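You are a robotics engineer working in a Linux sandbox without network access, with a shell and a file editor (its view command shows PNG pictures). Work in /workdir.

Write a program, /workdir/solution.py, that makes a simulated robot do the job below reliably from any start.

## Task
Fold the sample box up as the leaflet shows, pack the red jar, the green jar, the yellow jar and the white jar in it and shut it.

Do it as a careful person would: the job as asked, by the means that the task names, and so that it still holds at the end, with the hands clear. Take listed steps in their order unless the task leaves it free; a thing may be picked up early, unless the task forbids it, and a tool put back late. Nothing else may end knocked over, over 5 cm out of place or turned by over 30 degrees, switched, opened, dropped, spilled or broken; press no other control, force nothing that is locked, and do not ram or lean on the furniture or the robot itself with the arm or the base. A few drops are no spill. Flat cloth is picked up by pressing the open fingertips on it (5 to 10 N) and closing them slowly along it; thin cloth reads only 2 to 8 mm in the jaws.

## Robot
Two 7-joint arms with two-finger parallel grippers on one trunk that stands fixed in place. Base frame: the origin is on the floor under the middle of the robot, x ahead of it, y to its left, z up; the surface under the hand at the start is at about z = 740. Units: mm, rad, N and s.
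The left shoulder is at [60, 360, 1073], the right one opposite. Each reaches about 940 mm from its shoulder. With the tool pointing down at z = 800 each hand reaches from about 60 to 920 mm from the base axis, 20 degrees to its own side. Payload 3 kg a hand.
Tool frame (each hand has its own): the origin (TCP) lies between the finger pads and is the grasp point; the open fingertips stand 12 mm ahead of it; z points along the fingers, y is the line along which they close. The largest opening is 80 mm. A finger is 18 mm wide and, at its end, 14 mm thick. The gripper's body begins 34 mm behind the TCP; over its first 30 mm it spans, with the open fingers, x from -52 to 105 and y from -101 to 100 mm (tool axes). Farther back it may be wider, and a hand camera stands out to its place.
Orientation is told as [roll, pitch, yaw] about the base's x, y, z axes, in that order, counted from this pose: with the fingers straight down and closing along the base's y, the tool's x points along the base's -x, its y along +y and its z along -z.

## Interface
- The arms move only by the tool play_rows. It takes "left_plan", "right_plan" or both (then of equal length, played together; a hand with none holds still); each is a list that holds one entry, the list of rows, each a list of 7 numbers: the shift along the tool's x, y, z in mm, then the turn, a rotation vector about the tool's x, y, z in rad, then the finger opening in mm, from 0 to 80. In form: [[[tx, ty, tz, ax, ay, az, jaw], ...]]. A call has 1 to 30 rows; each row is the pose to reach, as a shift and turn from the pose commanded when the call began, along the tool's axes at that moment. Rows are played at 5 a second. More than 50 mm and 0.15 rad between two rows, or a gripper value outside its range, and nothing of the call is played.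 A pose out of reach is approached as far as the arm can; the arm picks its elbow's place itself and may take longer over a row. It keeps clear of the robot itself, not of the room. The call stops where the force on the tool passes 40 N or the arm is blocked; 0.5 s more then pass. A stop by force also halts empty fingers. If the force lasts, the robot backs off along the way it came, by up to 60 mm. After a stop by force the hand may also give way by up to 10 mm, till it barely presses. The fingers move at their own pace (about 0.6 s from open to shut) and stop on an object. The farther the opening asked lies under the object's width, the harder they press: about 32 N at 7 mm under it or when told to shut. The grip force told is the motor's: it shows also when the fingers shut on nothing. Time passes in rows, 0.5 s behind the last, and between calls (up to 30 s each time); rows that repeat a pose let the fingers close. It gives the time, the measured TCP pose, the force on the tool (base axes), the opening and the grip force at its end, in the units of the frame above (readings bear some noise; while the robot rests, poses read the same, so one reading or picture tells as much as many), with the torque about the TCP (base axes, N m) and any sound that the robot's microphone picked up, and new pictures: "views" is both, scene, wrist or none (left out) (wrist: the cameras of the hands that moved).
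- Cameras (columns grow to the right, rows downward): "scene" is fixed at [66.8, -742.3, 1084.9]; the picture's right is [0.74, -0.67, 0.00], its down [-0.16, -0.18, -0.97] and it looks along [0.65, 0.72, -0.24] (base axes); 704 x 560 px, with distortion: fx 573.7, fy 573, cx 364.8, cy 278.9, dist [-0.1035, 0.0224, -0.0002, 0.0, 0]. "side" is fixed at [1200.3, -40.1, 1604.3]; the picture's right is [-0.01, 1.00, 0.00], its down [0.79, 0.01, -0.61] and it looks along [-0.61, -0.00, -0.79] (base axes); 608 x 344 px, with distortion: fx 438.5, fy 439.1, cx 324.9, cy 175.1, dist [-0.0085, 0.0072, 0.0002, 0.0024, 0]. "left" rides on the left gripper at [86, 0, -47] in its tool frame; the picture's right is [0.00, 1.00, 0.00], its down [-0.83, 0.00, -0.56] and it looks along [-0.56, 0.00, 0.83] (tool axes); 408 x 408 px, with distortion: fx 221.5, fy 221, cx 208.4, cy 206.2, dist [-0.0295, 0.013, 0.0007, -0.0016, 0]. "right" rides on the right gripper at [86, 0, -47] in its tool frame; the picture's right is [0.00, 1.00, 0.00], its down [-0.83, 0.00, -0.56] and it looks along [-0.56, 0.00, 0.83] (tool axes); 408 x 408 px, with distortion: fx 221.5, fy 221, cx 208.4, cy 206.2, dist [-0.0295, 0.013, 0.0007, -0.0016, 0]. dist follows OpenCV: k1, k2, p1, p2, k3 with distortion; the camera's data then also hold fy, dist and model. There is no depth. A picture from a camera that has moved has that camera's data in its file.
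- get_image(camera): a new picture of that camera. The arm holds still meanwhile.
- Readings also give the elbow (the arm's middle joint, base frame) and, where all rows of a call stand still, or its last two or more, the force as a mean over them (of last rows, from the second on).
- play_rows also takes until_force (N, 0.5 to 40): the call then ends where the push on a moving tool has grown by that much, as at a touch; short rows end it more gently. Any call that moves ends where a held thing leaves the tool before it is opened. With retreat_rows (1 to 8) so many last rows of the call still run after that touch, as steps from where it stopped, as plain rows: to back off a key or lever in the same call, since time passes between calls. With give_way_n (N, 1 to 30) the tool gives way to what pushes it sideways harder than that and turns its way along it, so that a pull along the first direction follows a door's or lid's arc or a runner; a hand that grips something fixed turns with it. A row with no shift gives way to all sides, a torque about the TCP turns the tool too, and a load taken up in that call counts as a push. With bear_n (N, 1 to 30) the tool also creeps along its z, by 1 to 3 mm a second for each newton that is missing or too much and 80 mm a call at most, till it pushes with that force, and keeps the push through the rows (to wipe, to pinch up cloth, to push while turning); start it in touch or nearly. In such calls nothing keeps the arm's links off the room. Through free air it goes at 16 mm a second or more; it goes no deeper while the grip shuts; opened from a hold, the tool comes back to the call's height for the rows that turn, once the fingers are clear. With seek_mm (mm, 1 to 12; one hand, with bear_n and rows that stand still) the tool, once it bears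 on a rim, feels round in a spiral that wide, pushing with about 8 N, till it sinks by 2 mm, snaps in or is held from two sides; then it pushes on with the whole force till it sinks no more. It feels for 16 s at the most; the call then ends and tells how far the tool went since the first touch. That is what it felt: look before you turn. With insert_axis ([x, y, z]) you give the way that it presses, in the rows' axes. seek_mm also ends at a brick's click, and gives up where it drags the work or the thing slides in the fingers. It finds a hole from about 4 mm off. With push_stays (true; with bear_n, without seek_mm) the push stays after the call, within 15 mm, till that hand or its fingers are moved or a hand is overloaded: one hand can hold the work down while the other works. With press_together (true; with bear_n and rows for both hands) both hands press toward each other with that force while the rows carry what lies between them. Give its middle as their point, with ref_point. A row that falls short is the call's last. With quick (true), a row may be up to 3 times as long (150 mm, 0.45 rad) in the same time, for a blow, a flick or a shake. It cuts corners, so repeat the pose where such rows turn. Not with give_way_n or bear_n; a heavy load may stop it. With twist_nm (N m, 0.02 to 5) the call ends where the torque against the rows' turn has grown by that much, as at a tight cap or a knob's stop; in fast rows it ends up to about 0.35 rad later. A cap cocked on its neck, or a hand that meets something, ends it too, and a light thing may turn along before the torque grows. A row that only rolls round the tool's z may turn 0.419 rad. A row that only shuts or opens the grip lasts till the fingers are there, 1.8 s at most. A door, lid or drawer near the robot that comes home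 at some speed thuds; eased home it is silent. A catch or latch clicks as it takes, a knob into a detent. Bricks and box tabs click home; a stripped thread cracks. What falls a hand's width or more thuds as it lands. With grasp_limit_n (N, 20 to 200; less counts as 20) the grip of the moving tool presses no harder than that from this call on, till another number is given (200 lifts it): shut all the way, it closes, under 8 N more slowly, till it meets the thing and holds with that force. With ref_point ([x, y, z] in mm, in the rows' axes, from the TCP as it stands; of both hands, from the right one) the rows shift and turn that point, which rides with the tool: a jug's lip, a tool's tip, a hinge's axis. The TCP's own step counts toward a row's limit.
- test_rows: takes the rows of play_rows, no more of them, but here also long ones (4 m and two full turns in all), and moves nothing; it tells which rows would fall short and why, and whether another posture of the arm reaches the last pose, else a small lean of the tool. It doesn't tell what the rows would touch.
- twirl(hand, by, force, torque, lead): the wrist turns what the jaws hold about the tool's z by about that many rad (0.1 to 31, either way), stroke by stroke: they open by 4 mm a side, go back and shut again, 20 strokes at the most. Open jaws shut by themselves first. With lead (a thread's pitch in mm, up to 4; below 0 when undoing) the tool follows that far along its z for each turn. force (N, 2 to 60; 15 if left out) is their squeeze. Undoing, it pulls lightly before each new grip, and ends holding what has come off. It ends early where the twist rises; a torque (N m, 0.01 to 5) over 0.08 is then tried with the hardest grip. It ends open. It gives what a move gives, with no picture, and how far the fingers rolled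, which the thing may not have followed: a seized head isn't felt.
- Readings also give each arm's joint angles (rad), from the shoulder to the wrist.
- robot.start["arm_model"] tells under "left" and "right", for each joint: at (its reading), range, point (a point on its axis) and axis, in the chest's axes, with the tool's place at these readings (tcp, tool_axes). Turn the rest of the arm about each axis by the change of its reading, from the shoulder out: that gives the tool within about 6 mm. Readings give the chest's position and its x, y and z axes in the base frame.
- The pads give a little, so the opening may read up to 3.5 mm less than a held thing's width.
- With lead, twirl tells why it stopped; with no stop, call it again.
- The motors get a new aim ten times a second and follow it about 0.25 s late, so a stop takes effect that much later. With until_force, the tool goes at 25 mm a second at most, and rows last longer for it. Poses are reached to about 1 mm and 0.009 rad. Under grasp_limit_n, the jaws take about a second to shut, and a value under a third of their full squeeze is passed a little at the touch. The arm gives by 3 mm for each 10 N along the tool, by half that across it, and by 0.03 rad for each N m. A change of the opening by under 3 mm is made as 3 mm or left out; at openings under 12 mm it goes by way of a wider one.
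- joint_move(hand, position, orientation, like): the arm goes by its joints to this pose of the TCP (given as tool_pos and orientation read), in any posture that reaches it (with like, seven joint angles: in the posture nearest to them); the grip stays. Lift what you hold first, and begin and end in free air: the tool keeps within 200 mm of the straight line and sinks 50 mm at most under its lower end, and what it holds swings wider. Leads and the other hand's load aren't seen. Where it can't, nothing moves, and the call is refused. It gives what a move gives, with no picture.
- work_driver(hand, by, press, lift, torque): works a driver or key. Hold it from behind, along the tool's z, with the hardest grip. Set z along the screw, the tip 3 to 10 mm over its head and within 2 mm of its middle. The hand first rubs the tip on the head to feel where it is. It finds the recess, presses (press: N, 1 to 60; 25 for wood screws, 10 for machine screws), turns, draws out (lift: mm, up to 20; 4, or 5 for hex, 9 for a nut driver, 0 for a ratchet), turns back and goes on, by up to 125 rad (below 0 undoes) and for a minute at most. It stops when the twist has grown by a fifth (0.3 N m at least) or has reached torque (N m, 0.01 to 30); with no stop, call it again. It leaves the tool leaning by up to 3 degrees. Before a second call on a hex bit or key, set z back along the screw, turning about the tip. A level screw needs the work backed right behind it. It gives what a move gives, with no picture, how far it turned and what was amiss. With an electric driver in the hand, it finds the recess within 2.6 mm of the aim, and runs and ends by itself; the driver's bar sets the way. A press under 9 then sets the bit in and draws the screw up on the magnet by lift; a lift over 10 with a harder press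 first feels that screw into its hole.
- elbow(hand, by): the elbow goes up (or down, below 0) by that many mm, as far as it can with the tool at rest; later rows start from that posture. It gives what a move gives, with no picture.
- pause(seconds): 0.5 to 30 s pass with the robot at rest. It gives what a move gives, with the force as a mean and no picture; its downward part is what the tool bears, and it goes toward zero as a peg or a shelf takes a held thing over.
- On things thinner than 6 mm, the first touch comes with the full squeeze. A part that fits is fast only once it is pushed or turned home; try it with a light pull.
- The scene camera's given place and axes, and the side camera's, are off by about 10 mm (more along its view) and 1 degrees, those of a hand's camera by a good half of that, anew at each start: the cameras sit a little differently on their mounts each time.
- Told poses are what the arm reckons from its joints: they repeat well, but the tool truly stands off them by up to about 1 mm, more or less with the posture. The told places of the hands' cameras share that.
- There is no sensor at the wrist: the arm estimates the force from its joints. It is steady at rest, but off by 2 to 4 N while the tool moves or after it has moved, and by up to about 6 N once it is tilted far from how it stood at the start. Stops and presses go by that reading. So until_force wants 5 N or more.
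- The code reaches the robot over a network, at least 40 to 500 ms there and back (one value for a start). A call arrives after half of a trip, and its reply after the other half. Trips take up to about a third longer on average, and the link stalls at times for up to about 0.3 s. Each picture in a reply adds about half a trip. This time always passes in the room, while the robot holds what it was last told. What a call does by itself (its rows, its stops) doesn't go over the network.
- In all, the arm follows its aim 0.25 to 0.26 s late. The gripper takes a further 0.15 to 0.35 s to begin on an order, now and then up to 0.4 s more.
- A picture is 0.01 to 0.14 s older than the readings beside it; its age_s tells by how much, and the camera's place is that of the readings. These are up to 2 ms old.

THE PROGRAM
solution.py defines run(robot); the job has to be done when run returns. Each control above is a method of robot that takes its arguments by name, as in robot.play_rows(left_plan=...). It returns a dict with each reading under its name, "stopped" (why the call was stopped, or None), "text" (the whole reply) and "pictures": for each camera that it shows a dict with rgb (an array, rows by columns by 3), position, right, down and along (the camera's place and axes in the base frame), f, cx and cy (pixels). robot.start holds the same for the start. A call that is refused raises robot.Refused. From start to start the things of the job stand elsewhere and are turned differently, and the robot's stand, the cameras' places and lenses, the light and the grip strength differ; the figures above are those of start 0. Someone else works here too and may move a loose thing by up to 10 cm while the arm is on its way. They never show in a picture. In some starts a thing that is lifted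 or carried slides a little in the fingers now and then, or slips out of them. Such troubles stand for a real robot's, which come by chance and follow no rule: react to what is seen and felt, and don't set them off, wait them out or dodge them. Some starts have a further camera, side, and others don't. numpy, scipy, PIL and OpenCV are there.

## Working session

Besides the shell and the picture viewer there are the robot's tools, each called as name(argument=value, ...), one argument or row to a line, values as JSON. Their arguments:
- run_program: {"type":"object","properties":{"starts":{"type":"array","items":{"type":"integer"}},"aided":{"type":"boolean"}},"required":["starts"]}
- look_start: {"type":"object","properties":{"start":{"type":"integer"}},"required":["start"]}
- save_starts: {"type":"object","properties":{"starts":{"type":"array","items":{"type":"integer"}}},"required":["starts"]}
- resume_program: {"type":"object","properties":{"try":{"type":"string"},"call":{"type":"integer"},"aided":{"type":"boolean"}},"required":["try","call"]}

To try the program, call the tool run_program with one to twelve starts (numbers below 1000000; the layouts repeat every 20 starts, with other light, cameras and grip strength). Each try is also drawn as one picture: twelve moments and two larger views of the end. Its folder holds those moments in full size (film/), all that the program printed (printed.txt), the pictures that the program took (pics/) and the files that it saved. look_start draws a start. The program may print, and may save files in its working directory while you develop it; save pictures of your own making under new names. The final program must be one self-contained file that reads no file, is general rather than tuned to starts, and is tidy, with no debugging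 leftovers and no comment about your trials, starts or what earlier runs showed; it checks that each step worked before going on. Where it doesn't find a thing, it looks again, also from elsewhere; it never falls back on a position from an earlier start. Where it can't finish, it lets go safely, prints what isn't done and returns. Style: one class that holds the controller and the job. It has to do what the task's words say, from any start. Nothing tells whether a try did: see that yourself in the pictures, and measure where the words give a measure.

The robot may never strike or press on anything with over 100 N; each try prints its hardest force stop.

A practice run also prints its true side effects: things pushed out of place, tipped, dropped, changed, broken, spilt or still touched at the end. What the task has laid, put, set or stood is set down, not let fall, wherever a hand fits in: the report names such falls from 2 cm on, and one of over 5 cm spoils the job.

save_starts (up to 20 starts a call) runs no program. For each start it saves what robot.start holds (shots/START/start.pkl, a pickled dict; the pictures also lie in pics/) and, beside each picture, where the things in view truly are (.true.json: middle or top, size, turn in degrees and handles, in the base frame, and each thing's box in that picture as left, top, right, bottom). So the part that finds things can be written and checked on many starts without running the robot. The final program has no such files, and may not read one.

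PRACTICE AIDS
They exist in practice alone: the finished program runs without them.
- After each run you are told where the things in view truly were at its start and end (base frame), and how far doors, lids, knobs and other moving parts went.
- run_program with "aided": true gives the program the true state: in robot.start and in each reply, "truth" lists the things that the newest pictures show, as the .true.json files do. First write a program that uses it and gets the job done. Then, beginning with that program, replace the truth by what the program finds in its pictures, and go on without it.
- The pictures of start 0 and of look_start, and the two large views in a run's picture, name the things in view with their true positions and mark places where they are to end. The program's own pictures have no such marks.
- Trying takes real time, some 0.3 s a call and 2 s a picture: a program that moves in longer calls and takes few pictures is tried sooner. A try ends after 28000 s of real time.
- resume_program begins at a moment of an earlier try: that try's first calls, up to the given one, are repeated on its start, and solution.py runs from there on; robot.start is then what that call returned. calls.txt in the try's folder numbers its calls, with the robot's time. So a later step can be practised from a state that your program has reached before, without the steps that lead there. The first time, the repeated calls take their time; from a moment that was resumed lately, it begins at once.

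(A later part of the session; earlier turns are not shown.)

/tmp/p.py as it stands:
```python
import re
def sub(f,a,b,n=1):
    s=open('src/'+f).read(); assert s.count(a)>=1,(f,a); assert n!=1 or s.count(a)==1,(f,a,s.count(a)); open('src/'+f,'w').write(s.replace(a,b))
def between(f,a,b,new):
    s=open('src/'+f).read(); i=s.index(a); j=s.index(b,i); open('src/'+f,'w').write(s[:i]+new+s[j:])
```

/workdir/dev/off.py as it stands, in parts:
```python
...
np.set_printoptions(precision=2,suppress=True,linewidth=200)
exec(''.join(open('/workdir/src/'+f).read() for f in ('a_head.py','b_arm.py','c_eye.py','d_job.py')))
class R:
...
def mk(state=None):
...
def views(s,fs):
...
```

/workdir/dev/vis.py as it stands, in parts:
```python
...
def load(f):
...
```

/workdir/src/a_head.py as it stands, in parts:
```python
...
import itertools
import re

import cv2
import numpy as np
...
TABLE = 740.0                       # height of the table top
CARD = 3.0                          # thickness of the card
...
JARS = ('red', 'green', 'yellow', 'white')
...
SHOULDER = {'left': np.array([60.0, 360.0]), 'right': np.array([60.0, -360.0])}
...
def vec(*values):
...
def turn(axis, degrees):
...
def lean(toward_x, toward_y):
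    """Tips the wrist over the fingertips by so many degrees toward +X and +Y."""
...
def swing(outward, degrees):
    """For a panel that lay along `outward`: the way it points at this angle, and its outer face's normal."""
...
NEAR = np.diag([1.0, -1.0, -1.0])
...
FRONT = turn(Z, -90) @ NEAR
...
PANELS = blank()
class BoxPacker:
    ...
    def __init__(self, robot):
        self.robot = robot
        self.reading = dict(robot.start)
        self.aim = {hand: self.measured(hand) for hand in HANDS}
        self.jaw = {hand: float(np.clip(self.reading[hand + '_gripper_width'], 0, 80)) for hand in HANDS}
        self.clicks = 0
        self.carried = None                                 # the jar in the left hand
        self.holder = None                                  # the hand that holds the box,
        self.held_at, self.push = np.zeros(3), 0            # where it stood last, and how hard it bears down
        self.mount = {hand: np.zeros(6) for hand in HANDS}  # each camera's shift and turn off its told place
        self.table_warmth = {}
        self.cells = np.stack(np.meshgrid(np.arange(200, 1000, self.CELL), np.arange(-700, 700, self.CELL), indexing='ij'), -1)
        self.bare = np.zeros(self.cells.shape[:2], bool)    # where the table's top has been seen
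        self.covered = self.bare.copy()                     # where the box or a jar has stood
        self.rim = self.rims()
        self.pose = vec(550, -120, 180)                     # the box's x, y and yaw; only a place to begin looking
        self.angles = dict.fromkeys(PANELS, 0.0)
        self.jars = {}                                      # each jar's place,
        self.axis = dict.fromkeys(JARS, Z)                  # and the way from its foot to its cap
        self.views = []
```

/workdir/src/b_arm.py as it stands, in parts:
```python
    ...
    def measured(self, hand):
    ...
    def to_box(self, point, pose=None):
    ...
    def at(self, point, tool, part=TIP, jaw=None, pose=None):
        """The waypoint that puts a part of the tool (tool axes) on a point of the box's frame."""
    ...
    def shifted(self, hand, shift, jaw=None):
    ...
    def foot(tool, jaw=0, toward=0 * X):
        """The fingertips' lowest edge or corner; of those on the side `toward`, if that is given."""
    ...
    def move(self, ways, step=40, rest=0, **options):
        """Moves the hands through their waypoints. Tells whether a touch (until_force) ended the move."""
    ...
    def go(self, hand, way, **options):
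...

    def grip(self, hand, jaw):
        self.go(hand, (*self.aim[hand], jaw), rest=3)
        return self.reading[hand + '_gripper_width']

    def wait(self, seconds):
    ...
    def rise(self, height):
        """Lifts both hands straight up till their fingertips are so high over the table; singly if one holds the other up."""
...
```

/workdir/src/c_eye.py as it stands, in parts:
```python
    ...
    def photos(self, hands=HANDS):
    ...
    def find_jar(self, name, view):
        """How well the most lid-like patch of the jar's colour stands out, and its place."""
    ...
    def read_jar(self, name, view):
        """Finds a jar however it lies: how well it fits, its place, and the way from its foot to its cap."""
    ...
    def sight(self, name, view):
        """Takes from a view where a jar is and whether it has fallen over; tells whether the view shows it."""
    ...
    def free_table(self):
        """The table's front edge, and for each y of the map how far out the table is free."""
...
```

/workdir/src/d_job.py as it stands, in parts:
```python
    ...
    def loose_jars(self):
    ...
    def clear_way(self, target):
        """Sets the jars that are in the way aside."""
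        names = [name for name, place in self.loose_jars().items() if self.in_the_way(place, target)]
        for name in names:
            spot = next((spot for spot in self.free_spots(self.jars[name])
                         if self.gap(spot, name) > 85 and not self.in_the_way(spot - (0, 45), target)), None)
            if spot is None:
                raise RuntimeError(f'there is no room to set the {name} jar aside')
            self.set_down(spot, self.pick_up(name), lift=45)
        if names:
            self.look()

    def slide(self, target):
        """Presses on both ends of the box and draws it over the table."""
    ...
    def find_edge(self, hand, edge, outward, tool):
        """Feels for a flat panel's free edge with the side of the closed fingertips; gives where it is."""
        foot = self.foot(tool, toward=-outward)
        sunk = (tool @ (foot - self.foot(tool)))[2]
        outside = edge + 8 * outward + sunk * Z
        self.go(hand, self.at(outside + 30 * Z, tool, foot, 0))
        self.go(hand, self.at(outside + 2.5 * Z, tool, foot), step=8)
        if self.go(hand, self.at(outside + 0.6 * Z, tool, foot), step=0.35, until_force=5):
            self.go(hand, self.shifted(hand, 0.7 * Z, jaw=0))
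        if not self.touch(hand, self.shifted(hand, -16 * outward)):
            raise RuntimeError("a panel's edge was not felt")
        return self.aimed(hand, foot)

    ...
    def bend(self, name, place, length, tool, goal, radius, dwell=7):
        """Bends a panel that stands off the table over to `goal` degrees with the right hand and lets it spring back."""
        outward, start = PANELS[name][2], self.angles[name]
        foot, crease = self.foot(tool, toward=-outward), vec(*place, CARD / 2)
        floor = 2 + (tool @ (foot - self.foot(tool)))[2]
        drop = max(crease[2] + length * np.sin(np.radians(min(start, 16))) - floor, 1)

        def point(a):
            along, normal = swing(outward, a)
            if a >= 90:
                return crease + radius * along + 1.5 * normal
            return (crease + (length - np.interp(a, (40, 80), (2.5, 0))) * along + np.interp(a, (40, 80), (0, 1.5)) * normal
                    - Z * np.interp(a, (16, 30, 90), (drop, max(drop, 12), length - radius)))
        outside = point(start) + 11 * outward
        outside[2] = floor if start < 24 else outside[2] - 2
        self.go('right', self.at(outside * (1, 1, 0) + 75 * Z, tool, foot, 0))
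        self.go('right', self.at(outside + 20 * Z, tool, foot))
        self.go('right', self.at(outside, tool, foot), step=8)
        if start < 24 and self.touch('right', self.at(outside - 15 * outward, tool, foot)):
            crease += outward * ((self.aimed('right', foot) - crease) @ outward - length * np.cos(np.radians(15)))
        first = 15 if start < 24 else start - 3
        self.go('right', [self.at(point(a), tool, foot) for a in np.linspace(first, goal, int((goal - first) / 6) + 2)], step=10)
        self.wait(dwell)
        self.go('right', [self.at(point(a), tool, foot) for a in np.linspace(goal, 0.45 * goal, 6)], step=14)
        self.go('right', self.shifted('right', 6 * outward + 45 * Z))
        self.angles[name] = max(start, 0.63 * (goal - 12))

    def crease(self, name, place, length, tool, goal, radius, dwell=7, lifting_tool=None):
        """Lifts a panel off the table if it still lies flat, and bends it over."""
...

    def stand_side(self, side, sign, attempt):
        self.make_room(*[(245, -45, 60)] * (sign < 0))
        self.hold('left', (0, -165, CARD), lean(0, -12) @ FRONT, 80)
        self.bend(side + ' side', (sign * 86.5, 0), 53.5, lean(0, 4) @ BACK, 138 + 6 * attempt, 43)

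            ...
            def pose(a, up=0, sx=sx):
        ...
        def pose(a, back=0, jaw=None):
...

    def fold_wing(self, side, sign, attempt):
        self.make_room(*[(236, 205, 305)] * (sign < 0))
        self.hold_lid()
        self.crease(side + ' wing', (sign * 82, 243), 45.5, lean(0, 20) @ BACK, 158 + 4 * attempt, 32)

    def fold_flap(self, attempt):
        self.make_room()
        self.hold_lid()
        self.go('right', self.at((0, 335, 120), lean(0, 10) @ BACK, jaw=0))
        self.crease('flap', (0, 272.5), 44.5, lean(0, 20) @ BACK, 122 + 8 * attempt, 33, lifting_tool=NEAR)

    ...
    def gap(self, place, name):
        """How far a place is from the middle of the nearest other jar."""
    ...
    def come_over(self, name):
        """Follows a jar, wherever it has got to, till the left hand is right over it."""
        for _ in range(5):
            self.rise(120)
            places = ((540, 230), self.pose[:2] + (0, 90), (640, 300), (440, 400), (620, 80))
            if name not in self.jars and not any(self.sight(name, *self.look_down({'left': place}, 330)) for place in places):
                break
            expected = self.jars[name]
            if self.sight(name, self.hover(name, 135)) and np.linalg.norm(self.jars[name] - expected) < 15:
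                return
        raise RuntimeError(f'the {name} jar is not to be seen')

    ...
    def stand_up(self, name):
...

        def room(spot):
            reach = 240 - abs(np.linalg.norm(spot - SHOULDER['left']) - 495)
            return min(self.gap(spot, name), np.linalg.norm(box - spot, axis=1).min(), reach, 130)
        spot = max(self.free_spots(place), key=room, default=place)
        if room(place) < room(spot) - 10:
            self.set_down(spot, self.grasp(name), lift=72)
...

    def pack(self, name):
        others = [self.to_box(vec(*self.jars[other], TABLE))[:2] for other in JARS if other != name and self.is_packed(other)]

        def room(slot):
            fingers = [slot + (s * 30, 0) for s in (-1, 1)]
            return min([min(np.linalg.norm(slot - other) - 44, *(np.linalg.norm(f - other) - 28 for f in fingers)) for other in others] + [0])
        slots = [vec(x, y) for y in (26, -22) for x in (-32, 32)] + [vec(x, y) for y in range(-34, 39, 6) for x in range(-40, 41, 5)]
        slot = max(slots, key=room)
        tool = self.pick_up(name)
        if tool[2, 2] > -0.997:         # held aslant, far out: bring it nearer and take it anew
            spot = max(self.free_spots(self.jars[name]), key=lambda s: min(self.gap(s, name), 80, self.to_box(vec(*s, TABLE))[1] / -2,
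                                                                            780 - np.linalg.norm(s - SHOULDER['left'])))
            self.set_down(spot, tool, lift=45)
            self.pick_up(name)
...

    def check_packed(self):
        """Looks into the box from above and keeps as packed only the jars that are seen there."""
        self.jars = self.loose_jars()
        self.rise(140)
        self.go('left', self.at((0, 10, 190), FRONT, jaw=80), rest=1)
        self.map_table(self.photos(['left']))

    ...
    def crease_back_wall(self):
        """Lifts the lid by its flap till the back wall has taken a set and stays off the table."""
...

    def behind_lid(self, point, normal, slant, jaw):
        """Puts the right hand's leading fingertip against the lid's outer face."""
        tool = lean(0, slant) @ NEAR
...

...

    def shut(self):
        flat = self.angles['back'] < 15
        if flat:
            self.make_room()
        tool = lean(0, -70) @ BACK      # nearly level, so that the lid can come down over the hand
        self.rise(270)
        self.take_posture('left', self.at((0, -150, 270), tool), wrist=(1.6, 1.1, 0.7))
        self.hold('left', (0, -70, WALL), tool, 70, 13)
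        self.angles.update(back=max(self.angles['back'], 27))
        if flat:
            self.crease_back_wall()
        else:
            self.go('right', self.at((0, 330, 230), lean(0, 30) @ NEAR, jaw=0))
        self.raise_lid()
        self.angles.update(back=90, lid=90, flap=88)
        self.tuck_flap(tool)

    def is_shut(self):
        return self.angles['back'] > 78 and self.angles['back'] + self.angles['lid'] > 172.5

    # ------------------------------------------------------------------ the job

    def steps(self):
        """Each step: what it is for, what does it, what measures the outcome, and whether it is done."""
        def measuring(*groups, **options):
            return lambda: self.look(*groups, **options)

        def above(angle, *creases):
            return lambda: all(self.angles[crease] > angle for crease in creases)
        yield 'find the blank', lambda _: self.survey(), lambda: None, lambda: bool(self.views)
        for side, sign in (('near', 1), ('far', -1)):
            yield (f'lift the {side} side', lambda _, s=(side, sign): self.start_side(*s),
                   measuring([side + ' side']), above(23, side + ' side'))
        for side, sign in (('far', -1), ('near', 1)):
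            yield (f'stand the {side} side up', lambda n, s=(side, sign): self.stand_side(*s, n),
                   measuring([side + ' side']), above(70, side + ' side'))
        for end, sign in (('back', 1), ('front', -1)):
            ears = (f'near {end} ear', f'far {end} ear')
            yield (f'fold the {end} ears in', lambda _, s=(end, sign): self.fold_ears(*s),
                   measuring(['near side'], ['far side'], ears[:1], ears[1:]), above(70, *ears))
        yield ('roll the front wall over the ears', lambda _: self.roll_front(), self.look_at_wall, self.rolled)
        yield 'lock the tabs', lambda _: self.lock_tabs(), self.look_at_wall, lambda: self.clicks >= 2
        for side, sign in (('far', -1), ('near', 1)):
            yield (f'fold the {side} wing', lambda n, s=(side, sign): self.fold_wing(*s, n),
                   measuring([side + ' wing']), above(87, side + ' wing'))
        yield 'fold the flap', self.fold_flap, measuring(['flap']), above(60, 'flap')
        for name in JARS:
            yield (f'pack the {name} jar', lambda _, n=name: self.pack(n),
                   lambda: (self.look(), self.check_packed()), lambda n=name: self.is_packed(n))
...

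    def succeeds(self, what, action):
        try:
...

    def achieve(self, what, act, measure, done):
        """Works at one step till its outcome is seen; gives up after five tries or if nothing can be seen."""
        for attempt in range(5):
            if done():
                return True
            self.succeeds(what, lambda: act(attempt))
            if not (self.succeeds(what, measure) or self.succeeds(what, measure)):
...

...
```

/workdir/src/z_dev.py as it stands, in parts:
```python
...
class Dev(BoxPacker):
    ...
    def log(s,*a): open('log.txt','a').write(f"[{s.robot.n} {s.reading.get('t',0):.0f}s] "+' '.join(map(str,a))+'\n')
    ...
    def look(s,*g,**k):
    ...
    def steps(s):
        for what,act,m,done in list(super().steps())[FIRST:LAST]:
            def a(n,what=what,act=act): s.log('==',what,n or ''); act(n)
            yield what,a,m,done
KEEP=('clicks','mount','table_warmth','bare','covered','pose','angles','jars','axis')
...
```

View /tmp/m.png

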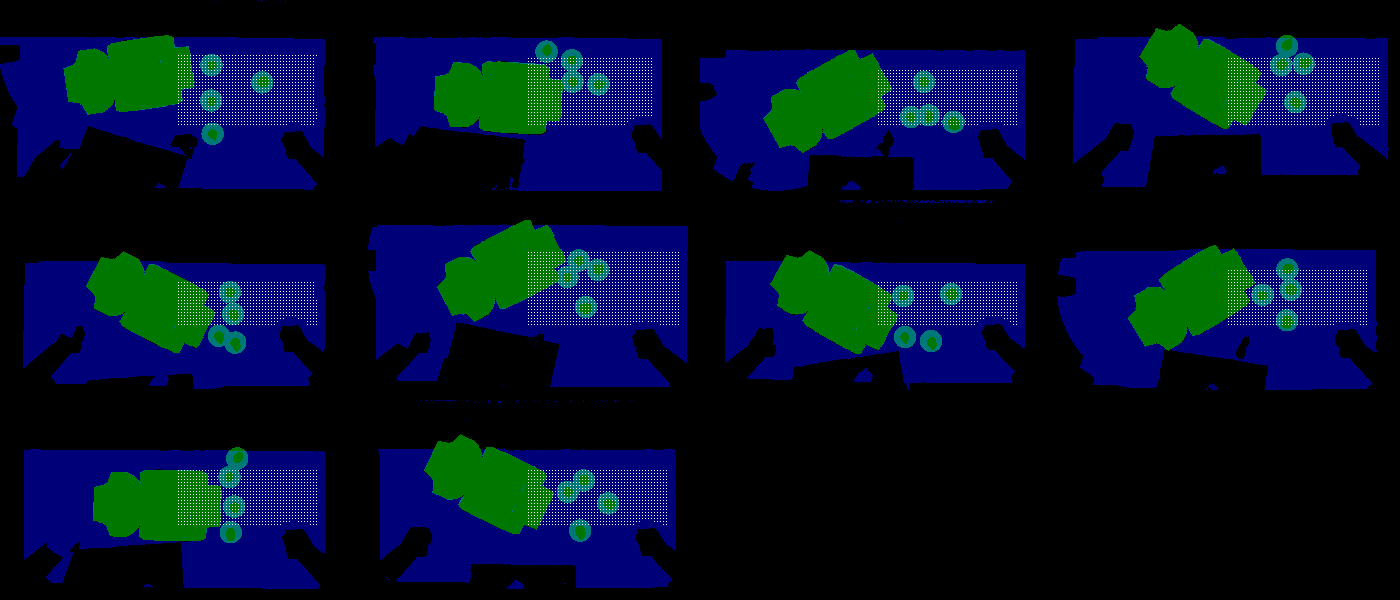

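```bash
cd /workdir; for r in 049_start13 049_start16; do echo $r; grep -E "play<find_edge" runs/$r/trace.txt | sed -E 's/play_rows play<find_edge<//; s/L\([^R]*R/R/' | awk 'NR<=24' | cut -c1-170 | grep -v "roll_front"; done; grep -h "play<find_edge" runs/04[89]*/trace.txt | grep -c stopped;  grep -h "play<find_edge" runs/04[89]*/trace.txt | wc -l
```

```text
049_start13
77 124.7 lift_edge R(162.6,49.7,44.2)F(0,-0,1)w0q0.5  
78 126.1 lift_edge R(162.5,50.1,17.3)F(1,-1,2)w0q0.5  
79 127.9 lift_edge R(162.7,50.4,15.4)F(0,-1,1)w0q0.5  
105 176.7 lift_edge R(-162.5,48.3,44.0)F(0,-1,0)w0q0.3  
106 178.1 lift_edge R(-162.7,48.5,17.4)F(1,-0,3)w0q0.3  
107 180.0 lift_edge R(-162.8,48.5,14.8)F(1,-1,2)w0q0.3  
214 408.6 lift_edge R(88.1,46.6,43.1)F(3,-0,4)w3q0.9  
215 410.0 lift_edge R(88.1,46.6,43.1)F(1,-1,1)w3q0.9  
216 411.8 lift_edge R(88.1,46.6,43.1)F(1,-1,0)w2q0.9  
273 518.6 lift_edge R(-149.2,237.6,43.0)F(2,-1,2)w0q0.6  
274 520.0 lift_edge R(-149.4,237.6,15.5)F(-0,0,1)w0q0.6  
275 522.6 lift_edge R(-150.0,237.4,14.4)F(1,1,3)w0q0.6  
302 575.7 lift_edge R(149.9,239.0,44.8)F(0,0,0)w0q0.9  
303 577.1 lift_edge R(149.6,238.9,17.3)F(0,-0,3)w0q0.8  
304 578.9 lift_edge R(149.5,238.3,16.0)F(-1,1,4)w0q0.8  
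331 638.4 lift_edge R(-0.9,338.4,44.4)F(0,-1,1)w0q0.2  
332 639.8 lift_edge R(-1.1,338.3,16.6)F(-1,-2,2)w0q0.2  
333 641.6 lift_edge R(-0.7,338.8,14.9)F(0,-1,1)w0q0.2  
360 698.9 lift_edge R(-0.5,338.3,43.3)F(2,-0,3)w0q0.3  
361 700.3 lift_edge R(-0.6,337.8,16.2)F(0,-1,1)w0q0.2  
362 702.3 lift_edge R(-0.8,337.8,14.3)F(0,-2,1)w0q0.2  
389 760.7 lift_edge R(0.7,338.6,42.7)F(1,-1,0)w0q0.0  
390 762.1 lift_edge R(1.0,338.3,15.0)F(1,0,2)w0q0.0  
391 763.9 lift_edge R(0.7,338.4,13.0)F(2,-2,2)w0q0.0  
049_start16
33 44.1 lift_edge R(162.6,48.8,44.8)F(-1,1,0)w0q0.6  
34 45.4 lift_edge R(163.0,47.9,17.5)F(-1,1,2)w0q0.5  
35 47.2 lift_edge R(162.8,48.2,15.7)F(-1,1,1)w0q0.5  
75 107.3 lift_edge R(-162.0,47.1,47.3)F(-0,0,1)w0q0.4  
76 108.7 lift_edge R(-161.7,46.8,20.0)F(1,1,2)w0q0.3  
77 110.4 lift_edge R(-161.8,47.1,17.5)F(-0,0,1)w0q0.3  
94 133.9 lift_edge R(-161.5,48.3,44.5)F(0,1,1)w0q0.4  
95 135.3 lift_edge R(-161.7,48.1,17.5)F(0,-0,1)w0q0.3  
96 137.1 lift_edge R(-161.3,48.2,15.1)F(0,0,1)w0q0.3  
204 358.6 lift_edge R(87.7,46.0,43.1)F(1,-1,-0)w3q0.4  
205 360.0 lift_edge R(87.7,46.0,43.0)F(1,-0,0)w3q0.4  
206 361.8 lift_edge R(87.7,46.0,43.0)F(0,-0,-0)w3q0.4  
250 447.2 lift_edge R(-149.2,237.4,44.4)F(-1,1,1)w0q0.2  
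251 448.5 lift_edge R(-149.5,237.2,17.7)F(-0,0,2)w0q0.2  
252 450.3 lift_edge R(-149.2,237.4,15.7)F(0,0,2)w0q0.2  
279 504.0 lift_edge R(148.6,238.1,44.3)F(-1,0,1)w0q0.3  
280 505.3 lift_edge R(148.2,238.5,17.0)F(0,-0,2)w0q0.3  
281 507.1 lift_edge R(148.0,237.7,15.6)F(0,-0,1)w0q0.3  
307 562.4 lift_edge R(-1.3,338.2,42.4)F(1,0,0)w0q-0.1  
308 563.7 lift_edge R(-1.4,337.5,14.3)F(0,1,1)w0q-0.0  
309 565.5 lift_edge R(-1.2,338.1,13.3)F(-0,0,1)w0q-0.0  
1
118
```

```bash
cd /workdir; n=$(grep -n "passed its limit" runs/049_start11/trace.txt | head -1 | cut -d: -f1); sed -n "$((n-4)),$((n+3))p" runs/049_start11/trace.txt | cut -c1-250; echo; sed -n '428,446p' runs/049_start16/trace.txt | cut -c1-230; grep -h "passed its limit" runs/04[89]*/trace.txt | cut -c1-200
```

```text
166 352.3 play_rows play<fold_ears L(53.7,-51.7,33.3)F(-0,-2,2)w0q0.4 R(-1.6,163.0,16.4)F(3,1,21)w80q0.6  
167 359.2 pause wait<fold_ears<a L(53.9,-51.6,33.2)F(-0,-1,2)w0q0.4 R(-1.6,163.0,16.4)F(3,2,21)w80q0.6  
168 361.5 play_rows play<fold_ears L(57.8,-103.9,28.5)F(1,-1,2)w0q0.3 R(-1.6,163.0,16.4)F(3,1,21)w80q0.6  
169 362.8 play_rows play<fold_ears L(58.1,-105.2,97.8)F(1,-2,1)w0q0.4 R(-1.6,163.0,16.4)F(4,1,23)w80q0.6  
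170 363.9 play_rows play<rise<perch<look L(57.8,-104.2,101.8)F(4,2,3)w0q0.4 R(-1.0,163.4,17.4)F(1,1,1)w80q0.6 stopped in row 2 (right hand): the force on the tool passed its limit at 40 N (the reading 
171 366.0 play_rows play<let_go<let_go L(64.9,-116.2,152.4)F(1,-1,1)w0q0.6 R(-1.4,163.6,17.1)F(1,2,1)w80q0.6  
172 368.0 play_rows play<let_go<let_go L(64.7,-116.4,152.3)F(1,-1,0)w0q0.6 R(-1.1,172.5,70.2)F(0,1,-0)w80q0.7  
173 369.6 play_rows play<rise<perch<look L(64.7,-116.3,152.3)F(1,-1,0)w0q0.6 R(-1.0,172.6,151.3)F(1,1,-0)w80q1.0  

428 801.6 play_rows play<crease_back_wall<shut L(-1.1,-77.0,68.0)F(-1,2,12)w70q0.1 R(-0.4,219.8,193.3)F(1,1,-0)w50q0.2  
429 803.0 play_rows play<crease_back_wall<shut L(-1.1,-77.0,68.0)F(0,1,13)w70q0.1 R(-0.3,299.9,193.3)F(1,-0,1)w0q0.1  
430 805.8 play_rows play<raise_lid<shut L(-1.1,-77.0,68.0)F(0,2,13)w70q0.1 R(-0.7,260.1,64.2)F(1,2,-1)w0q0.2  
431 809.8 play_rows play<raise_lid<shut L(-1.1,-77.2,67.9)F(-0,0,13)w70q0.1 R(0.0,119.7,143.5)F(1,2,-2)w80q0.3  
432 811.5 play_rows play<raise_lid<shut L(-1.1,-77.0,67.9)F(-0,-0,12)w70q0.1 R(-0.4,66.5,101.1)F(2,2,1)w80q0.4  
433 813.7 play_rows play<raise_lid<shut L(-1.1,-77.2,67.9)F(-1,1,12)w70q0.1 R(-0.6,55.7,80.7)F(0,3,0)w80q0.3  
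434 815.6 play_rows play<tuck_flap<shut L(-0.1,-123.0,84.0)F(-0,1,-0)w70q0.1 R(-0.6,55.1,80.5)F(1,2,0)w80q0.3  
435 816.6 play_rows play<tuck_flap<shut L(-0.2,-123.0,84.0)F(-0,1,-0)w70q0.1 R(-0.3,50.8,77.1)F(1,2,1)w80q0.3  
436 818.4 play_rows play<tuck_flap<shut L(0.5,-89.6,107.5)F(1,-2,-1)w70q0.1 R(-0.5,50.8,77.2)F(1,2,1)w80q0.3  
437 820.7 play_rows play<tuck_flap<shut L(-0.5,-72.1,91.1)F(1,-2,0)w70q0.1 R(-0.6,51.1,77.3)F(0,3,1)w80q0.3  
438 823.1 play_rows play<tuck_flap<shut L(-0.0,-77.8,70.8)F(-0,-3,-0)w70q0.1 R(-0.7,46.4,72.9)F(1,3,1)w80q0.2  
439 826.2 play_rows play<tuck_flap<shut L(-0.0,-138.3,101.2)F(1,2,-1)w70q0.1 R(-0.7,46.3,72.9)F(1,3,1)w80q0.2  
440 828.0 play_rows play<tuck_flap<shut L(-0.0,-138.5,101.1)F(0,1,-0)w70q0.1 R(-1.8,43.9,77.6)F(1,-0,1)w80q0.1 stopped in row 6 (right hand): the force on the tool changed by as much as was asked; the  
441 829.6 play_rows play<let_go<let_go L(-0.0,-180.1,126.0)F(1,0,0)w70q0.0 R(-1.6,43.4,77.9)F(-0,1,1)w80q0.1  
442 831.3 play_rows play<let_go<let_go L(-0.0,-180.1,126.0)F(2,1,-0)w70q0.0 R(-1.0,57.0,130.4)F(1,-0,-2)w80q0.1  
443 832.9 play_rows play<rise<perch<look L(-0.8,-180.0,254.4)F(1,-0,-3)w70q0.0 R(-0.7,57.5,261.7)F(1,0,-1)w80q0.0  
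444 833.9 play_rows play<rise<perch<look L(-0.1,-180.2,283.7)F(-0,0,-2)w70q0.0 R(-0.4,57.4,291.1)F(0,1,-2)w80q0.0  
445 837.1 joint_move take_posture<perch<look<look L(0.2,-150.3,292.4)F(-1,-3,-2)w70q0.2 R(-0.2,57.4,291.2)F(1,1,-2)w80q0.0  
446 840.8 play_rows play<perch<look<look L(0.3,-129.9,262.5)F(-3,-2,0)w80q0.2 R(1.4,244.6,262.4)F(1,-1,1)w80q-0.2  
20 29.8 play_rows slide<slide<make_room L(-14.0,-156.8,16.5)F(1,2,1)w10q0.4 R(-1.8,152.4,15.8)F(-1,0,0)w0q0.0 stopped in row 5 (left hand): the force on the tool passed its limit at 40 N (the readings
50 77.3 play_rows touch<find_edge L(-0.9,-52.7,17.3)F(-0,2,2)w80q0.4 R(149.3,49.2,14.3)F(1,2,-0)w0q-1.2 stopped in row 14 (left hand): the force on the tool passed its limit at 40 N (the reading 
74 119.5 play_rows lift_edge<crease L(-3.0,-53.6,17.3)F(1,-1,4)w80q0.4 R(147.7,49.2,14.6)F(0,0,0)w0q0.3 stopped in row 3 (left hand): the force on the tool passed its limit at 40 N (the readings 
92 148.4 play_rows find_edge<lift_edge L(-1.1,-52.4,17.3)F(0,3,1)w80q0.2 R(161.3,49.3,13.8)F(-0,1,1)w6q0.7 stopped in row 11 (right hand): the force on the tool passed its limit at 40 N (the readin 
299 542.8 play_rows find_edge<lift_edge L(-1.9,158.6,18.6)F(2,-1,2)w50q0.4 R(149.8,238.1,14.7)F(0,1,-0)w10q0.3 stopped in row 12 (right hand): the force on the tool passed its limit at 40 N (the readi
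47 73.4 play_rows find_edge<lift_edge L(-1.6,-53.4,17.4)F(0,-1,2)w79q0.4 R(162.5,48.8,13.9)F(4,-1,0)w10q0.5 stopped in row 12 (right hand): the force on the tool passed its limit at 40 N (the readin 
170 363.9 play_rows play<rise<perch<look L(57.8,-104.2,101.8)F(4,2,3)w0q0.4 R(-1.0,163.4,17.4)F(1,1,1)w80q0.6 stopped in row 2 (right hand): the force on the tool passed its limit at 40 N (the reading
20 24.1 play_rows play<slide<slide<make_room L(-2.3,-154.5,16.6)F(-1,1,1)w6q0.1 R(0.5,152.9,15.8)F(-0,-1,1)w0q0.1 stopped in row 2 (left hand): the force on the tool passed its limit at 40 N (the read
32 37.0 play_rows play<slide<slide<make_room L(-15.6,-144.6,16.4)F(-0,2,2)w10q0.2 R(5.2,163.1,16.0)F(1,-0,1)w0q0.1 stopped in row 6 (left hand): the force on the tool passed its limit at 40 N (the rea
151 215.2 play_rows play<slide<slide<make_room L(-7.8,-157.5,16.5)F(-1,0,2)w0q0.4 R(-10.8,151.4,16.0)F(1,-1,3)w0q0.2 stopped in row 4 (right hand): the force on the tool passed its limit at 40 N (the 
461 865.7 play_rows play<raise_lid<shut L(-1.8,-79.1,67.9)F(2,0,6)w70q0.1 R(-2.7,73.7,109.0)F(-0,1,1)w80q-0.0 stopped in row 2 (right hand): the force on the tool passed its limit at 50 N (the reading
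482 903.6 play_rows play<raise_lid<shut L(-1.7,-78.3,67.5)F(-0,0,-0)w70q0.1 R(-2.7,73.1,112.3)F(2,1,3)w80q0.1 stopped in row 6 (right hand): the force on the tool passed its limit at 40 N (the reading
503 942.5 play_rows play<raise_lid<shut L(-1.7,-79.1,67.9)F(0,-1,1)w69q0.1 R(-4.3,73.2,111.6)F(2,0,3)w80q0.1 stopped in row 6 (right hand): the force on the tool passed its limit at 41 N (the reading 
525 982.2 play_rows play<raise_lid<shut L(-1.6,-79.3,67.7)F(1,-1,0)w69q0.1 R(-4.0,74.3,109.0)F(1,0,-1)w79q0.1 stopped in row 2 (right hand): the force on the tool passed its limit at 46 N (the reading
```

```bash
cd /workdir; python3 - <<'E'
import sys; sys.path.insert(0,'/tmp')
from p import *
sub('d_job.py','''
        def room(spot):
            reach = 240 - abs(np.linalg.norm(spot - SHOULDER['left']) - 495)
            return min(self.gap(spot, name), np.linalg.norm(box - spot, axis=1).min(), reach, 130)
''','''        _, depth = self.free_table()

        def room(spot):
            reach = 240 - abs(np.linalg.norm(spot - SHOULDER['left']) - 495)
            beyond = depth[np.abs(self.cells[0, :, 1] - spot[1]) < 110].min() - spot[0] - 70
            return min(self.gap(spot, name), np.linalg.norm(box - spot, axis=1).min(), reach, beyond, 130)
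''')
# closed-loop height
sub('b_arm.py','''    def grip(self''','''    def settle(self, hand, way, **options):
        """Goes to a waypoint in free air and counts further moves from where the hand has truly come to rest."""
        self.go(hand, way, rest=1, **options)
        self.aim[hand] = self.measured(hand)

    def grip(self''')
sub('d_job.py','''        self.go(hand, self.at(outside + 30 * Z, tool, foot, 0))
        self.go(hand, self.at(outside + 2.5 * Z, tool, foot), step=8)
        if self.go(hand, self.at(outside + 0.6 * Z, tool, foot), step=0.35, until_force=5):
''','''        self.settle(hand, self.at(outside + 20 * Z, tool, foot, 0))
        self.settle(hand, self.at(outside + 2.5 * Z, tool, foot), step=6)
        if self.go(hand, self.at(outside + 0.9 * Z, tool, foot), step=0.35, until_force=5):
''')
# bend harder only after a real bend
sub('d_job.py','''        foot, crease = self.foot(tool, toward=-outward), vec(*place, CARD / 2)
''','''        foot, crease = self.foot(tool, toward=-outward), vec(*place, CARD / 2)
        self.farther[name] += 5 * (start > 48)      # it has been bent before and has sprung back too far
        goal += self.farther[name]
''')
sub('a_head.py','''        self.jars = {} ''','''        self.farther = dict.fromkeys(PANELS, 0)             # how much more than usual each panel needs bending
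        self.jars = {} ''')
sub('d_job.py','def stand_side(self, side, sign, attempt):','def stand_side(self, side, sign):')
sub('d_job.py','138 + 6 * attempt','138')
sub('d_job.py','def fold_wing(self, side, sign, attempt):','def fold_wing(self, side, sign):')
sub('d_job.py','158 + 4 * attempt','158')
sub('d_job.py','def fold_flap(self, attempt):','def fold_flap(self):')
sub('d_job.py','122 + 8 * attempt','122')
between('d_job.py','''    def behind_lid(''','''    def shut(''','''    def behind_lid(self, back, lid, distance, slant, jaw):
        """The right hand's leading fingertip on the lid's outer face, at these angles and so far from the lid's crease."""
        along, normal = swing(Y, back + lid)
        tool = lean(0, slant) @ NEAR
        point = vec(0, 76.5, 1.5) + 53 * swing(Y, back)[0] + distance * along
        return self.at(point + normal * (1.5 + 7 * abs(tool[:, 1] @ normal)), tool, vec(0, jaw / 2 + 7, 12), jaw)

    def cupping(self, gap, back=90):
        """The wide open right hand: one finger behind the back wall, the other on the lid, open by `gap` degrees."""
        a, recline = np.radians(gap), turn(X, back - 90)
        slant = gap + np.degrees(np.arcsin((1.5 - 1.8 * np.sin(a) + 10.5 * np.cos(a)) / 80))
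        return self.at(vec(0, 76.5, 1.5) + recline @ vec(0, 1.8, 42.5), recline @ lean(0, slant) @ NEAR, vec(0, -40, 12), 80)

    def raise_lid(self):
        """Pushes the lid up from behind till the back wall stands, then on over the box."""
        first = min(self.angles['back'], 70) - 5
        self.go('right', [self.behind_lid(a, 0, distance, 48, 0) for a, distance in ((first + 8, 197), (first, 162), (first, 127))])
        self.go('right', [self.behind_lid(a, 0, np.interp(a, (40, 90), (127, 119)), np.interp(a, (50, 90), (48, 55)), np.interp(a, (50, 90), (0, 80)))
                          for a in np.linspace(first + 4, 90, 13)], step=15)
        self.go('right', [self.behind_lid(90, a, np.interp(a, (0, 35), (119, 86)), np.interp(a, (0, 35), (55, 61)), 80)
                          for a in range(0, 31, 6)], step=15)
        self.go('right', [self.cupping(gap) for gap in (55, 50, 45, 40, 36, 32)], step=5)

    def return_lid(self):
        """Brings a lid that has been creased and has sprung open over the box again."""
        start = vec(self.angles['back'], self.angles['lid'])
        back = min(start[0] + (130 - start.sum()) / 1.75, 90)       # both creases give under one finger
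        end, start = vec(back, 130 - back), start - 8
        self.go('right', [self.behind_lid(*start, distance, 50, 80) for distance in (170, 100)], step=25)
        self.go('right', [self.behind_lid(*start + f * (end - start), 100 - 12 * f, 50, 80) for f in np.linspace(0, 1, 10)], step=10)
        self.go('right', [self.cupping(90 - end[1] + f * (end[1] - 58), back + f * (90 - back)) for f in np.linspace(0, 1, 6)], step=5)

    def tuck_flap(self, tool):
        """Bends the flap in with the left hand and lowers it behind the front wall; tells whether the lid then came down."""
        def pushing(gap, droop):
            along, normal = swing(Y, 180 + droop)
            edge = vec(0, 76.5, 54.5) + 143 * swing(Y, 180 - gap)[0]
            return self.at(edge + 26 * along + (1.5 + 9 * abs(tool[:, 0] @ normal)) * normal, tool, jaw=70)
        self.go('right', [self.cupping(gap) for gap in (28, 24)], step=5)
        position, orientation, _ = pushing(24, 36)
        self.go('left', [(position - 25 * turn(Z, self.pose[2])[:, 1], orientation, None), pushing(24, 36)], step=10)
        self.go('left', [pushing(24, droop) for droop in (42, 48, 54, 60, 66, 72, 78, 82, 86)], step=5)
        gaps = (22, 20, 18, 16.5, 15.5)
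        self.move({'left': [pushing(gap, np.interp(gap, (15.5, 24), (88, 86))) for gap in gaps],
                   'right': [self.cupping(gap) for gap in gaps]}, step=3)
        self.go('left', [self.shifted('left', (0, -12, 2)), self.shifted('left', (0, -60, 30))], step=6)
        return not self.go('right', [self.cupping(gap) for gap in (12, 8, 5, 3)], step=2, until_force=22)

''')
between('d_job.py','''        self.angles.update(back=max(''','''    def is_shut(''','''        if flat:
            self.angles['back'] = 27
            self.crease_back_wall()
        else:
            self.go('right', self.at((0, 330, 230), lean(0, 30) @ NEAR, jaw=0))
        if self.angles['lid'] < 15:
            self.raise_lid()
        else:
            self.return_lid()
        self.angles.update(back=90, lid=90, flap=88)
        self.aim['left'] = self.measured('left')
        self.settle('left', [self.shifted('left', (0, -5, 12)), self.shifted('left', (0, -45, 20))], step=10)
        if not any(self.tuck_flap(tool) for _ in range(3)):
            raise RuntimeError('the lid catches on something')
        self.go('right', [self.cupping(gap) for gap in (1.5, 0.3)], step=2, until_force=20)
        self.wait(5)
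        self.go('right', [self.shifted('right', (0, 3, 3)), self.shifted('right', (0, 10, 60))], step=4)

''')
between('d_job.py','''    def steps(''','''    def succeeds(''','''    def steps(self):
        """Each step: what it is for, what does it, what measures the outcome, and whether it is done."""
        def measuring(*groups, **options):
            return partial(self.look, *groups, **options)

        def above(angle, *creases):
            return lambda: all(self.angles[crease] > angle for crease in creases)
        yield 'find the blank', self.survey, lambda: None, lambda: bool(self.views)
        for side, sign in (('near', 1), ('far', -1)):
            yield f'lift the {side} side', partial(self.start_side, side, sign), measuring([side + ' side']), above(23, side + ' side')
        for side, sign in (('far', -1), ('near', 1)):
            yield f'stand the {side} side up', partial(self.stand_side, side, sign), measuring([side + ' side']), above(70, side + ' side')
        for end, sign in (('back', 1), ('front', -1)):
            ears = (f'near {end} ear', f'far {end} ear')
            yield (f'fold the {end} ears in', partial(self.fold_ears, end, sign),
                   measuring(['near side'], ['far side'], ears[:1], ears[1:]), above(70, *ears))
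        yield 'roll the front wall over the ears', self.roll_front, self.look_at_wall, self.rolled
        yield 'lock the tabs', self.lock_tabs, self.look_at_wall, lambda: self.clicks >= 2
        for side, sign in (('far', -1), ('near', 1)):
            yield f'fold the {side} wing', partial(self.fold_wing, side, sign), measuring([side + ' wing']), above(87, side + ' wing')
        yield 'fold the flap', self.fold_flap, measuring(['flap']), above(60, 'flap')
        for name in JARS:
            yield f'pack the {name} jar', partial(self.pack, name), self.check_packed, partial(self.is_packed, name)
        yield 'shut the lid', self.shut, measuring(['back', 'lid'], height=250), self.is_shut

''')
sub('d_job.py','''        self.jars = self.loose_jars()
        self.rise(140)
''','''        self.look()
        self.jars = self.loose_jars()
''')
sub('d_job.py','for attempt in range(5):','for _ in range(5):')
sub('d_job.py','self.succeeds(what, lambda: act(attempt))','self.succeeds(what, act)')
sub('a_head.py','import re\n','import re\nfrom functools import partial\n')
sub('z_dev.py',"""            def a(n,what=what,act=act): s.log('==',what,n or ''); act(n)
""","""            def a(what=what,act=act,n=itertools.count()): s.log('==',what,next(n) or ''); act()
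""")
E
sed -n '/def check_packed/,/^$/p' src/d_job.py; grep -n "" runs/049_start16/calls.txt | sed -n '446,450p' | cut -c1-150; ls runs/049_start16 | grep state_4; dev/mk 16 99 runs/049_start16/state_448.pkl; python3 - <<'E'
import sys; sys.path.insert(0,'/workdir/dev')
from off import *
s=mk(); print([(i,x[0]) for i,x in enumerate(s.steps())])
E
```

```text
    def check_packed(self):
        """Looks into the box from above and keeps as packed only the jars that are seen there."""
        self.look()
        self.jars = self.loose_jars()
        self.go('left', self.at((0, 10, 190), FRONT, jaw=80), rest=1)
        self.map_table(self.photos(['left']))

446:446 840.8 s play_rows
447:447 840.8 s get_image
448:448 840.9 s get_image
449:449 843.1 s play_rows
450:450 846.2 s joint_move
state_410.pkl
state_448.pkl
state_470.pkl
state_491.pkl
[(0, 'find the blank'), (1, 'lift the near side'), (2, 'lift the far side'), (3, 'stand the far side up'), (4, 'stand the near side up'), (5, 'fold the back ears in'), (6, 'fold the front ears in'), (7, 'roll the front wall over the ears'), (8, 'lock the tabs'), (9, 'fold the far wing'), (10, 'fold the near wing'), (11, 'fold the flap'), (12, 'pack the red jar'), (13, 'pack the green jar'), (14, 'pack the yellow jar'), (15, 'pack the white jar'), (16, 'shut the lid')]
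```

```bash
cd /workdir; python3 - <<'E'
import sys; sys.path.insert(0,'dev')
from off import *
import json
for d in sorted(glob.glob('runs/04[89]_*')):
    st=sorted(glob.glob(d+'/state_*.pkl'))[-1]; s=mk(st); o=''
    for f in sorted(glob.glob(d+'/pics/*_left.png')):
        p=json.load(open(f[:-4]+'.json'))['position']
        if abs(p[2]-989.5)<2.5:
            v,=views(s,[f]); s.jars={}
            o+=' |'
            for n in JARS:
                m,q=s.find_jar(n,v)
                if m>0.2 and np.abs(s.to_box(vec(*q,TABLE))[:2]).max()<75:
                    m2,q2,a=s.read_jar(n,v); o+=f" {n[0]}{m*100:.0f}/{m2*100:.0f}{'' if a is not None and a[2]>0 else 'X'}"
    print(d[5:],o[:230])
E
```

```text
048_start4  | r92/89 | r91/89 g97/83 | r92/85 g97/83 y96/71 | r92/85 g97/84 y95/71 w98/88
048_start5  | r87/88 | r88/88 g93/80 | r89/84 g93/79 y96/66 | r89/84 g93/79 y96/69 w98/88
048_start6  | r91/89 | r92/90 g97/80 | r92/86 g97/82 y95/72 | r92/85 g97/82 y95/71 w99/87
048_start7  | r96/91 | r95/91 g96/84 | r96/89 g96/82 y95/84 | r96/89 g97/85 y94/82 w99/90
048_start8 
048_start9  | | r94/89 | r95/90 g96/82 | r95/86 g96/81 y95/69 | r95/88 g96/83 y96/66 w98/87
049_start11  | r91/88 | r94/88 g96/81 | r94/85 g97/81 y98/72 | r94/86 g97/80 y98/71 w98/88
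049_start12  | r93/89 | r93/89 g96/81 | r95/86 g97/80 y97/74 | r95/86 g97/81 y97/73 w98/87
049_start13  | r93/90 | r94/90 g96/82 | r95/87 g96/80 y97/67 | r95/86 g96/84 y97/67 w98/88
049_start14  | r94/88 | r94/89 g95/80 | r95/86 g94/81 y97/68 | r95/87 g95/80 y97/69 w98/88
049_start16  | r91/89 | r91/90 g96/82 | r92/86 g96/82 y96/74 | r91/85 g97/82 y96/73 w98/88
049_start17  | r92/89 | r91/89 | r91/91 | r91/90 | r91/90 | r92/89
```

resume_program(
  try="049_start16",
  call=448,
  aided=true,
)

```text
start 16: the program ran to its end; ended at 901 s after 29 calls; force stops 0; side effects: none; picture: runs/052_start16/film.png
truly, at the start (base frame, mm): sample box middle [620.0, -8.0, 741.0], turned 179.0 degrees; red jar middle [430.0, 247.0, 755.0], turned -174.0 degrees; sample box inside top [620.0, -10.0, 743.0], turned 179.0 degrees; green jar middle [505.0, 216.0, 755.0], turned -179.0 degrees; yellow jar middle [624.0, 235.0, 755.0], turned -15.0 degrees; white jar middle [727.0, 222.0, 755.0], turned 96.0 degrees; box leaflet middle [876.0, -179.0, 873.0], turned -86.0 degrees; sample box lid middle [617.0, -209.0, 741.0], turned to 0.0 degrees (shut 90.0, open 0.0); sample box back wall middle [619.0, -111.0, 741.0], turned to -0.0 degrees (shut 90.0, open 0.0); sample box left lid wing middle [720.0, -214.0, 741.0], turned to 0.0 degrees (shut 90.0, open 0.0); sample box left back ear middle [732.0, -112.0, 741.0], turned to 0.0 degrees (shut 90.0, open 0.0); sample box lid flap middle [616.0, -303.0, 741.0], turned to 0.0 degrees (shut 90.0, open 0.0); sample box right lid wing middle [515.0, -211.0, 741.0], turned to 0.0 degrees (shut 90.0, open 0.0); sample box right back ear middle [506.0, -109.0, 741.0], turned to 0.0 degrees (shut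 90.0, open 0.0); sample box left side middle [733.0, -10.0, 741.0], turned to -0.0 degrees (shut 90.0, open 0.0); sample box right side middle [507.0, -7.0, 741.0], turned to -0.0 degrees (shut 90.0, open 0.0)
truly, at the end (base frame, mm): sample box middle [528.0, -54.0, 741.0], turned 180.0 degrees; sample box wall top middle [528.0, 19.0, 795.0], turned to 89.7 degrees (shut 90.0, open 0.0); sample box lid flap middle [528.0, 11.0, 775.0], turned to 88.0 degrees (shut 90.0, open 0.0); sample box front wall middle [528.0, 22.0, 768.0], turned to 89.5 degrees (shut 90.0, open 0.0); sample box lid middle [528.0, -62.0, 796.0], turned to 91.6 degrees (shut 90.0, open 0.0); sample box left lid wing middle [610.0, -58.0, 775.0], turned to 90.1 degrees (shut 90.0, open 0.0); sample box right lid wing middle [446.0, -58.0, 775.0], turned to 89.5 degrees (shut 90.0, open 0.0); sample box left side middle [615.0, -55.0, 768.0], turned to 89.2 degrees (shut 90.0, open 0.0); sample box right side middle [441.0, -54.0, 768.0], turned to 89.2 degrees (shut 90.0, open 0.0); sample box back wall middle [528.0, -132.0, 768.0], turned to 87.6 degrees (shut 90.0, open 0.0); box leaflet middle [876.0, -179.0, 873.0], turned -86.0 degrees
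truly, parts that move: sample box lid turns from 90 (shut) to 0 (open) degrees: 0 at the start, 0 to 91.6 on the way, 91.6 at the end; sample box back wall turns from 90 (shut) to 0 (open) degrees: -0 at the start, -0 to 90.4 on the way, 87.6 at the end; sample box left lid wing turns from 90 (shut) to 0 (open) degrees: 0 at the start, 0 to 92.2 on the way, 90.1 at the end; sample box left back ear turns from 90 (shut) to 0 (open) degrees: 0 at the start, 0 to 97.7 on the way, 89.4 at the end; sample box lid flap turns from 90 (shut) to 0 (open) degrees: 0 at the start, 0 to 109.8 on the way, 88 at the end; sample box right lid wing turns from 90 (shut) to 0 (open) degrees: 0 at the start, 0 to 91.7 on the way, 89.5 at the end; sample box right back ear turns from 90 (shut) to 0 (open) degrees: 0 at the start, 0 to 97.9 on the way, 89.4 at the end; sample box left side turns from 90 (shut) to 0 (open) degrees: -0 at the start, -0 to 89.2 on the way, 89.2 at the end
The box is folded, packed and shut.
```

```bash
cd /workdir; python3 - <<'E'
import sys; sys.path.insert(0,'/tmp')
from p import *
between('d_job.py','''    def check_packed(''','''    # ----''','''    def check_packed(self):
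        """Looks into the box from above and keeps as packed only the jars that are seen standing there."""
        self.look()
        self.go('left', self.at((0, 10, 190), FRONT, jaw=80), rest=1)
        view, = self.photos(['left'])
        for name in filter(self.is_packed, JARS):
            self.sight(name, view)

''')
sub('d_job.py','''    def pack(self, name):
''','''    def all_packed(self, names):
        return all(map(self.is_packed, names))

    def pack(self):
        """Sets the first jar that is not yet packed into a free place in the box."""
        name = next(itertools.filterfalse(self.is_packed, JARS))
''')
sub('d_job.py','''        for name in JARS:
            yield f'pack the {name} jar', partial(self.pack, name), self.check_packed, partial(self.is_packed, name)
''','''        for count, name in enumerate(JARS, 1):
            yield f'pack the {name} jar', self.pack, self.check_packed, partial(self.all_packed, JARS[:count])
''')
E
dev/mk 13 99 runs/049_start17/state_357.pkl
```

```text
(no output)
```

resume_program(
  try="049_start17",
  call=369,
  aided=true,
)

```text
start 17: the program ran to its end; ended at 974 s after 116 calls; force stops 0; side effects: none; picture: runs/053_start17/film.png
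truly, at the start (base frame, mm): sample box middle [560.0, -90.0, 741.0], turned 154.0 degrees; red jar middle [567.0, 169.0, 755.0], turned 91.0 degrees; sample box inside top [559.0, -92.0, 743.0], turned 154.0 degrees; green jar middle [521.0, 234.0, 755.0], turned 144.0 degrees; yellow jar middle [723.0, 218.0, 755.0], turned 31.0 degrees; white jar middle [614.0, 331.0, 755.0], turned 17.0 degrees; sample box back wall middle [515.0, -183.0, 741.0], turned to -0.0 degrees (shut 90.0, open 0.0); sample box left back ear middle [616.0, -232.0, 741.0], turned to 0.0 degrees (shut 90.0, open 0.0); sample box right back ear middle [413.0, -133.0, 741.0], turned to 0.0 degrees (shut 90.0, open 0.0); sample box left side middle [662.0, -140.0, 741.0], turned to -0.0 degrees (shut 90.0, open 0.0); sample box lid middle [471.0, -271.0, 741.0], turned to -0.0 degrees (shut 90.0, open 0.0); sample box right side middle [458.0, -41.0, 741.0], turned to -0.0 degrees (shut 90.0, open 0.0); sample box left lid wing middle [562.0, -319.0, 741.0], turned to 0.0 degrees (shut 90.0, open 0.0); sample box right lid wing middle [378.0, -229.0, 741.0], turned to 0.0 degrees (shut 90.0, open 0.0); sample box front wall middle [605.0, 2.0, 741.0], turned to -0.0 degrees (shut 90.0, open 0.0); sample box left front ear middle [707.0, -48.0, 741.0], turned to -0.0 degrees (shut 90.0, open 0.0)
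truly, at the end (base frame, mm): sample box middle [519.0, -96.0, 741.0], turned -180.0 degrees; red jar middle [553.0, -123.0, 758.0], turned 82.0 degrees; sample box inside top [519.0, -98.0, 743.0], turned -180.0 degrees; green jar middle [489.0, -123.0, 758.0], turned 124.0 degrees; white jar middle [487.0, -74.0, 758.0], turned 8.0 degrees; sample box wall top middle [519.0, -23.0, 795.0], turned to 89.6 degrees (shut 90.0, open 0.0); sample box lid flap middle [519.0, -31.0, 774.0], turned to 88.0 degrees (shut 90.0, open 0.0); sample box front wall middle [519.0, -20.0, 768.0], turned to 89.5 degrees (shut 90.0, open 0.0); sample box inner wall middle [519.0, -27.0, 768.0], turned to 89.6 degrees (shut 90.0, open 0.0); sample box left front ear middle [576.0, -23.0, 768.0], turned to 89.6 degrees (shut 90.0, open 0.0); sample box lid middle [519.0, -104.0, 795.0], turned to 91.7 degrees (shut 90.0, open 0.0); sample box right front ear middle [461.0, -23.0, 768.0], turned to 89.6 degrees (shut 90.0, open 0.0); sample box left lid wing middle [601.0, -99.0, 775.0], turned to 89.4 degrees (shut 90.0, open 0.0); sample box right lid wing middle [438.0, -101.0, 775.0], turned to 93.3 degrees (shut 90.0, open 0.0); sample box left side middle [606.0, -96.0, 768.0], turned to 89.2 degrees (shut 90.0, open 0.0); sample box right side middle [432.0, -97.0, 768.0], turned to 89.2 degrees (shut 90.0, open 0.0)
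truly, parts that move: sample box back wall turns from 90 (shut) to 0 (open) degrees: -0 at the start, -0.8 to 90.5 on the way, 87.7 at the end; sample box left back ear turns from 90 (shut) to 0 (open) degrees: 0 at the start, 0 to 147.7 on the way, 89.4 at the end; sample box right back ear turns from 90 (shut) to 0 (open) degrees: 0 at the start, 0 to 146.3 on the way, 89.4 at the end; sample box left side turns from 90 (shut) to 0 (open) degrees: -0 at the start, -0 to 133.6 on the way, 89.2 at the end; sample box lid turns from 90 (shut) to 0 (open) degrees: -0 at the start, -0.2 to 91.7 on the way, 91.7 at the end; sample box right side turns from 90 (shut) to 0 (open) degrees: -0 at the start, -0 to 133.3 on the way, 89.2 at the end; sample box left lid wing turns from 90 (shut) to 0 (open) degrees: 0 at the start, 0 to 151.7 on the way, 89.4 at the end; sample box right lid wing turns from 90 (shut) to 0 (open) degrees: 0 at the start, 0 to 158.2 on the way, 93.3 at the end
The box is folded, packed and shut.
```

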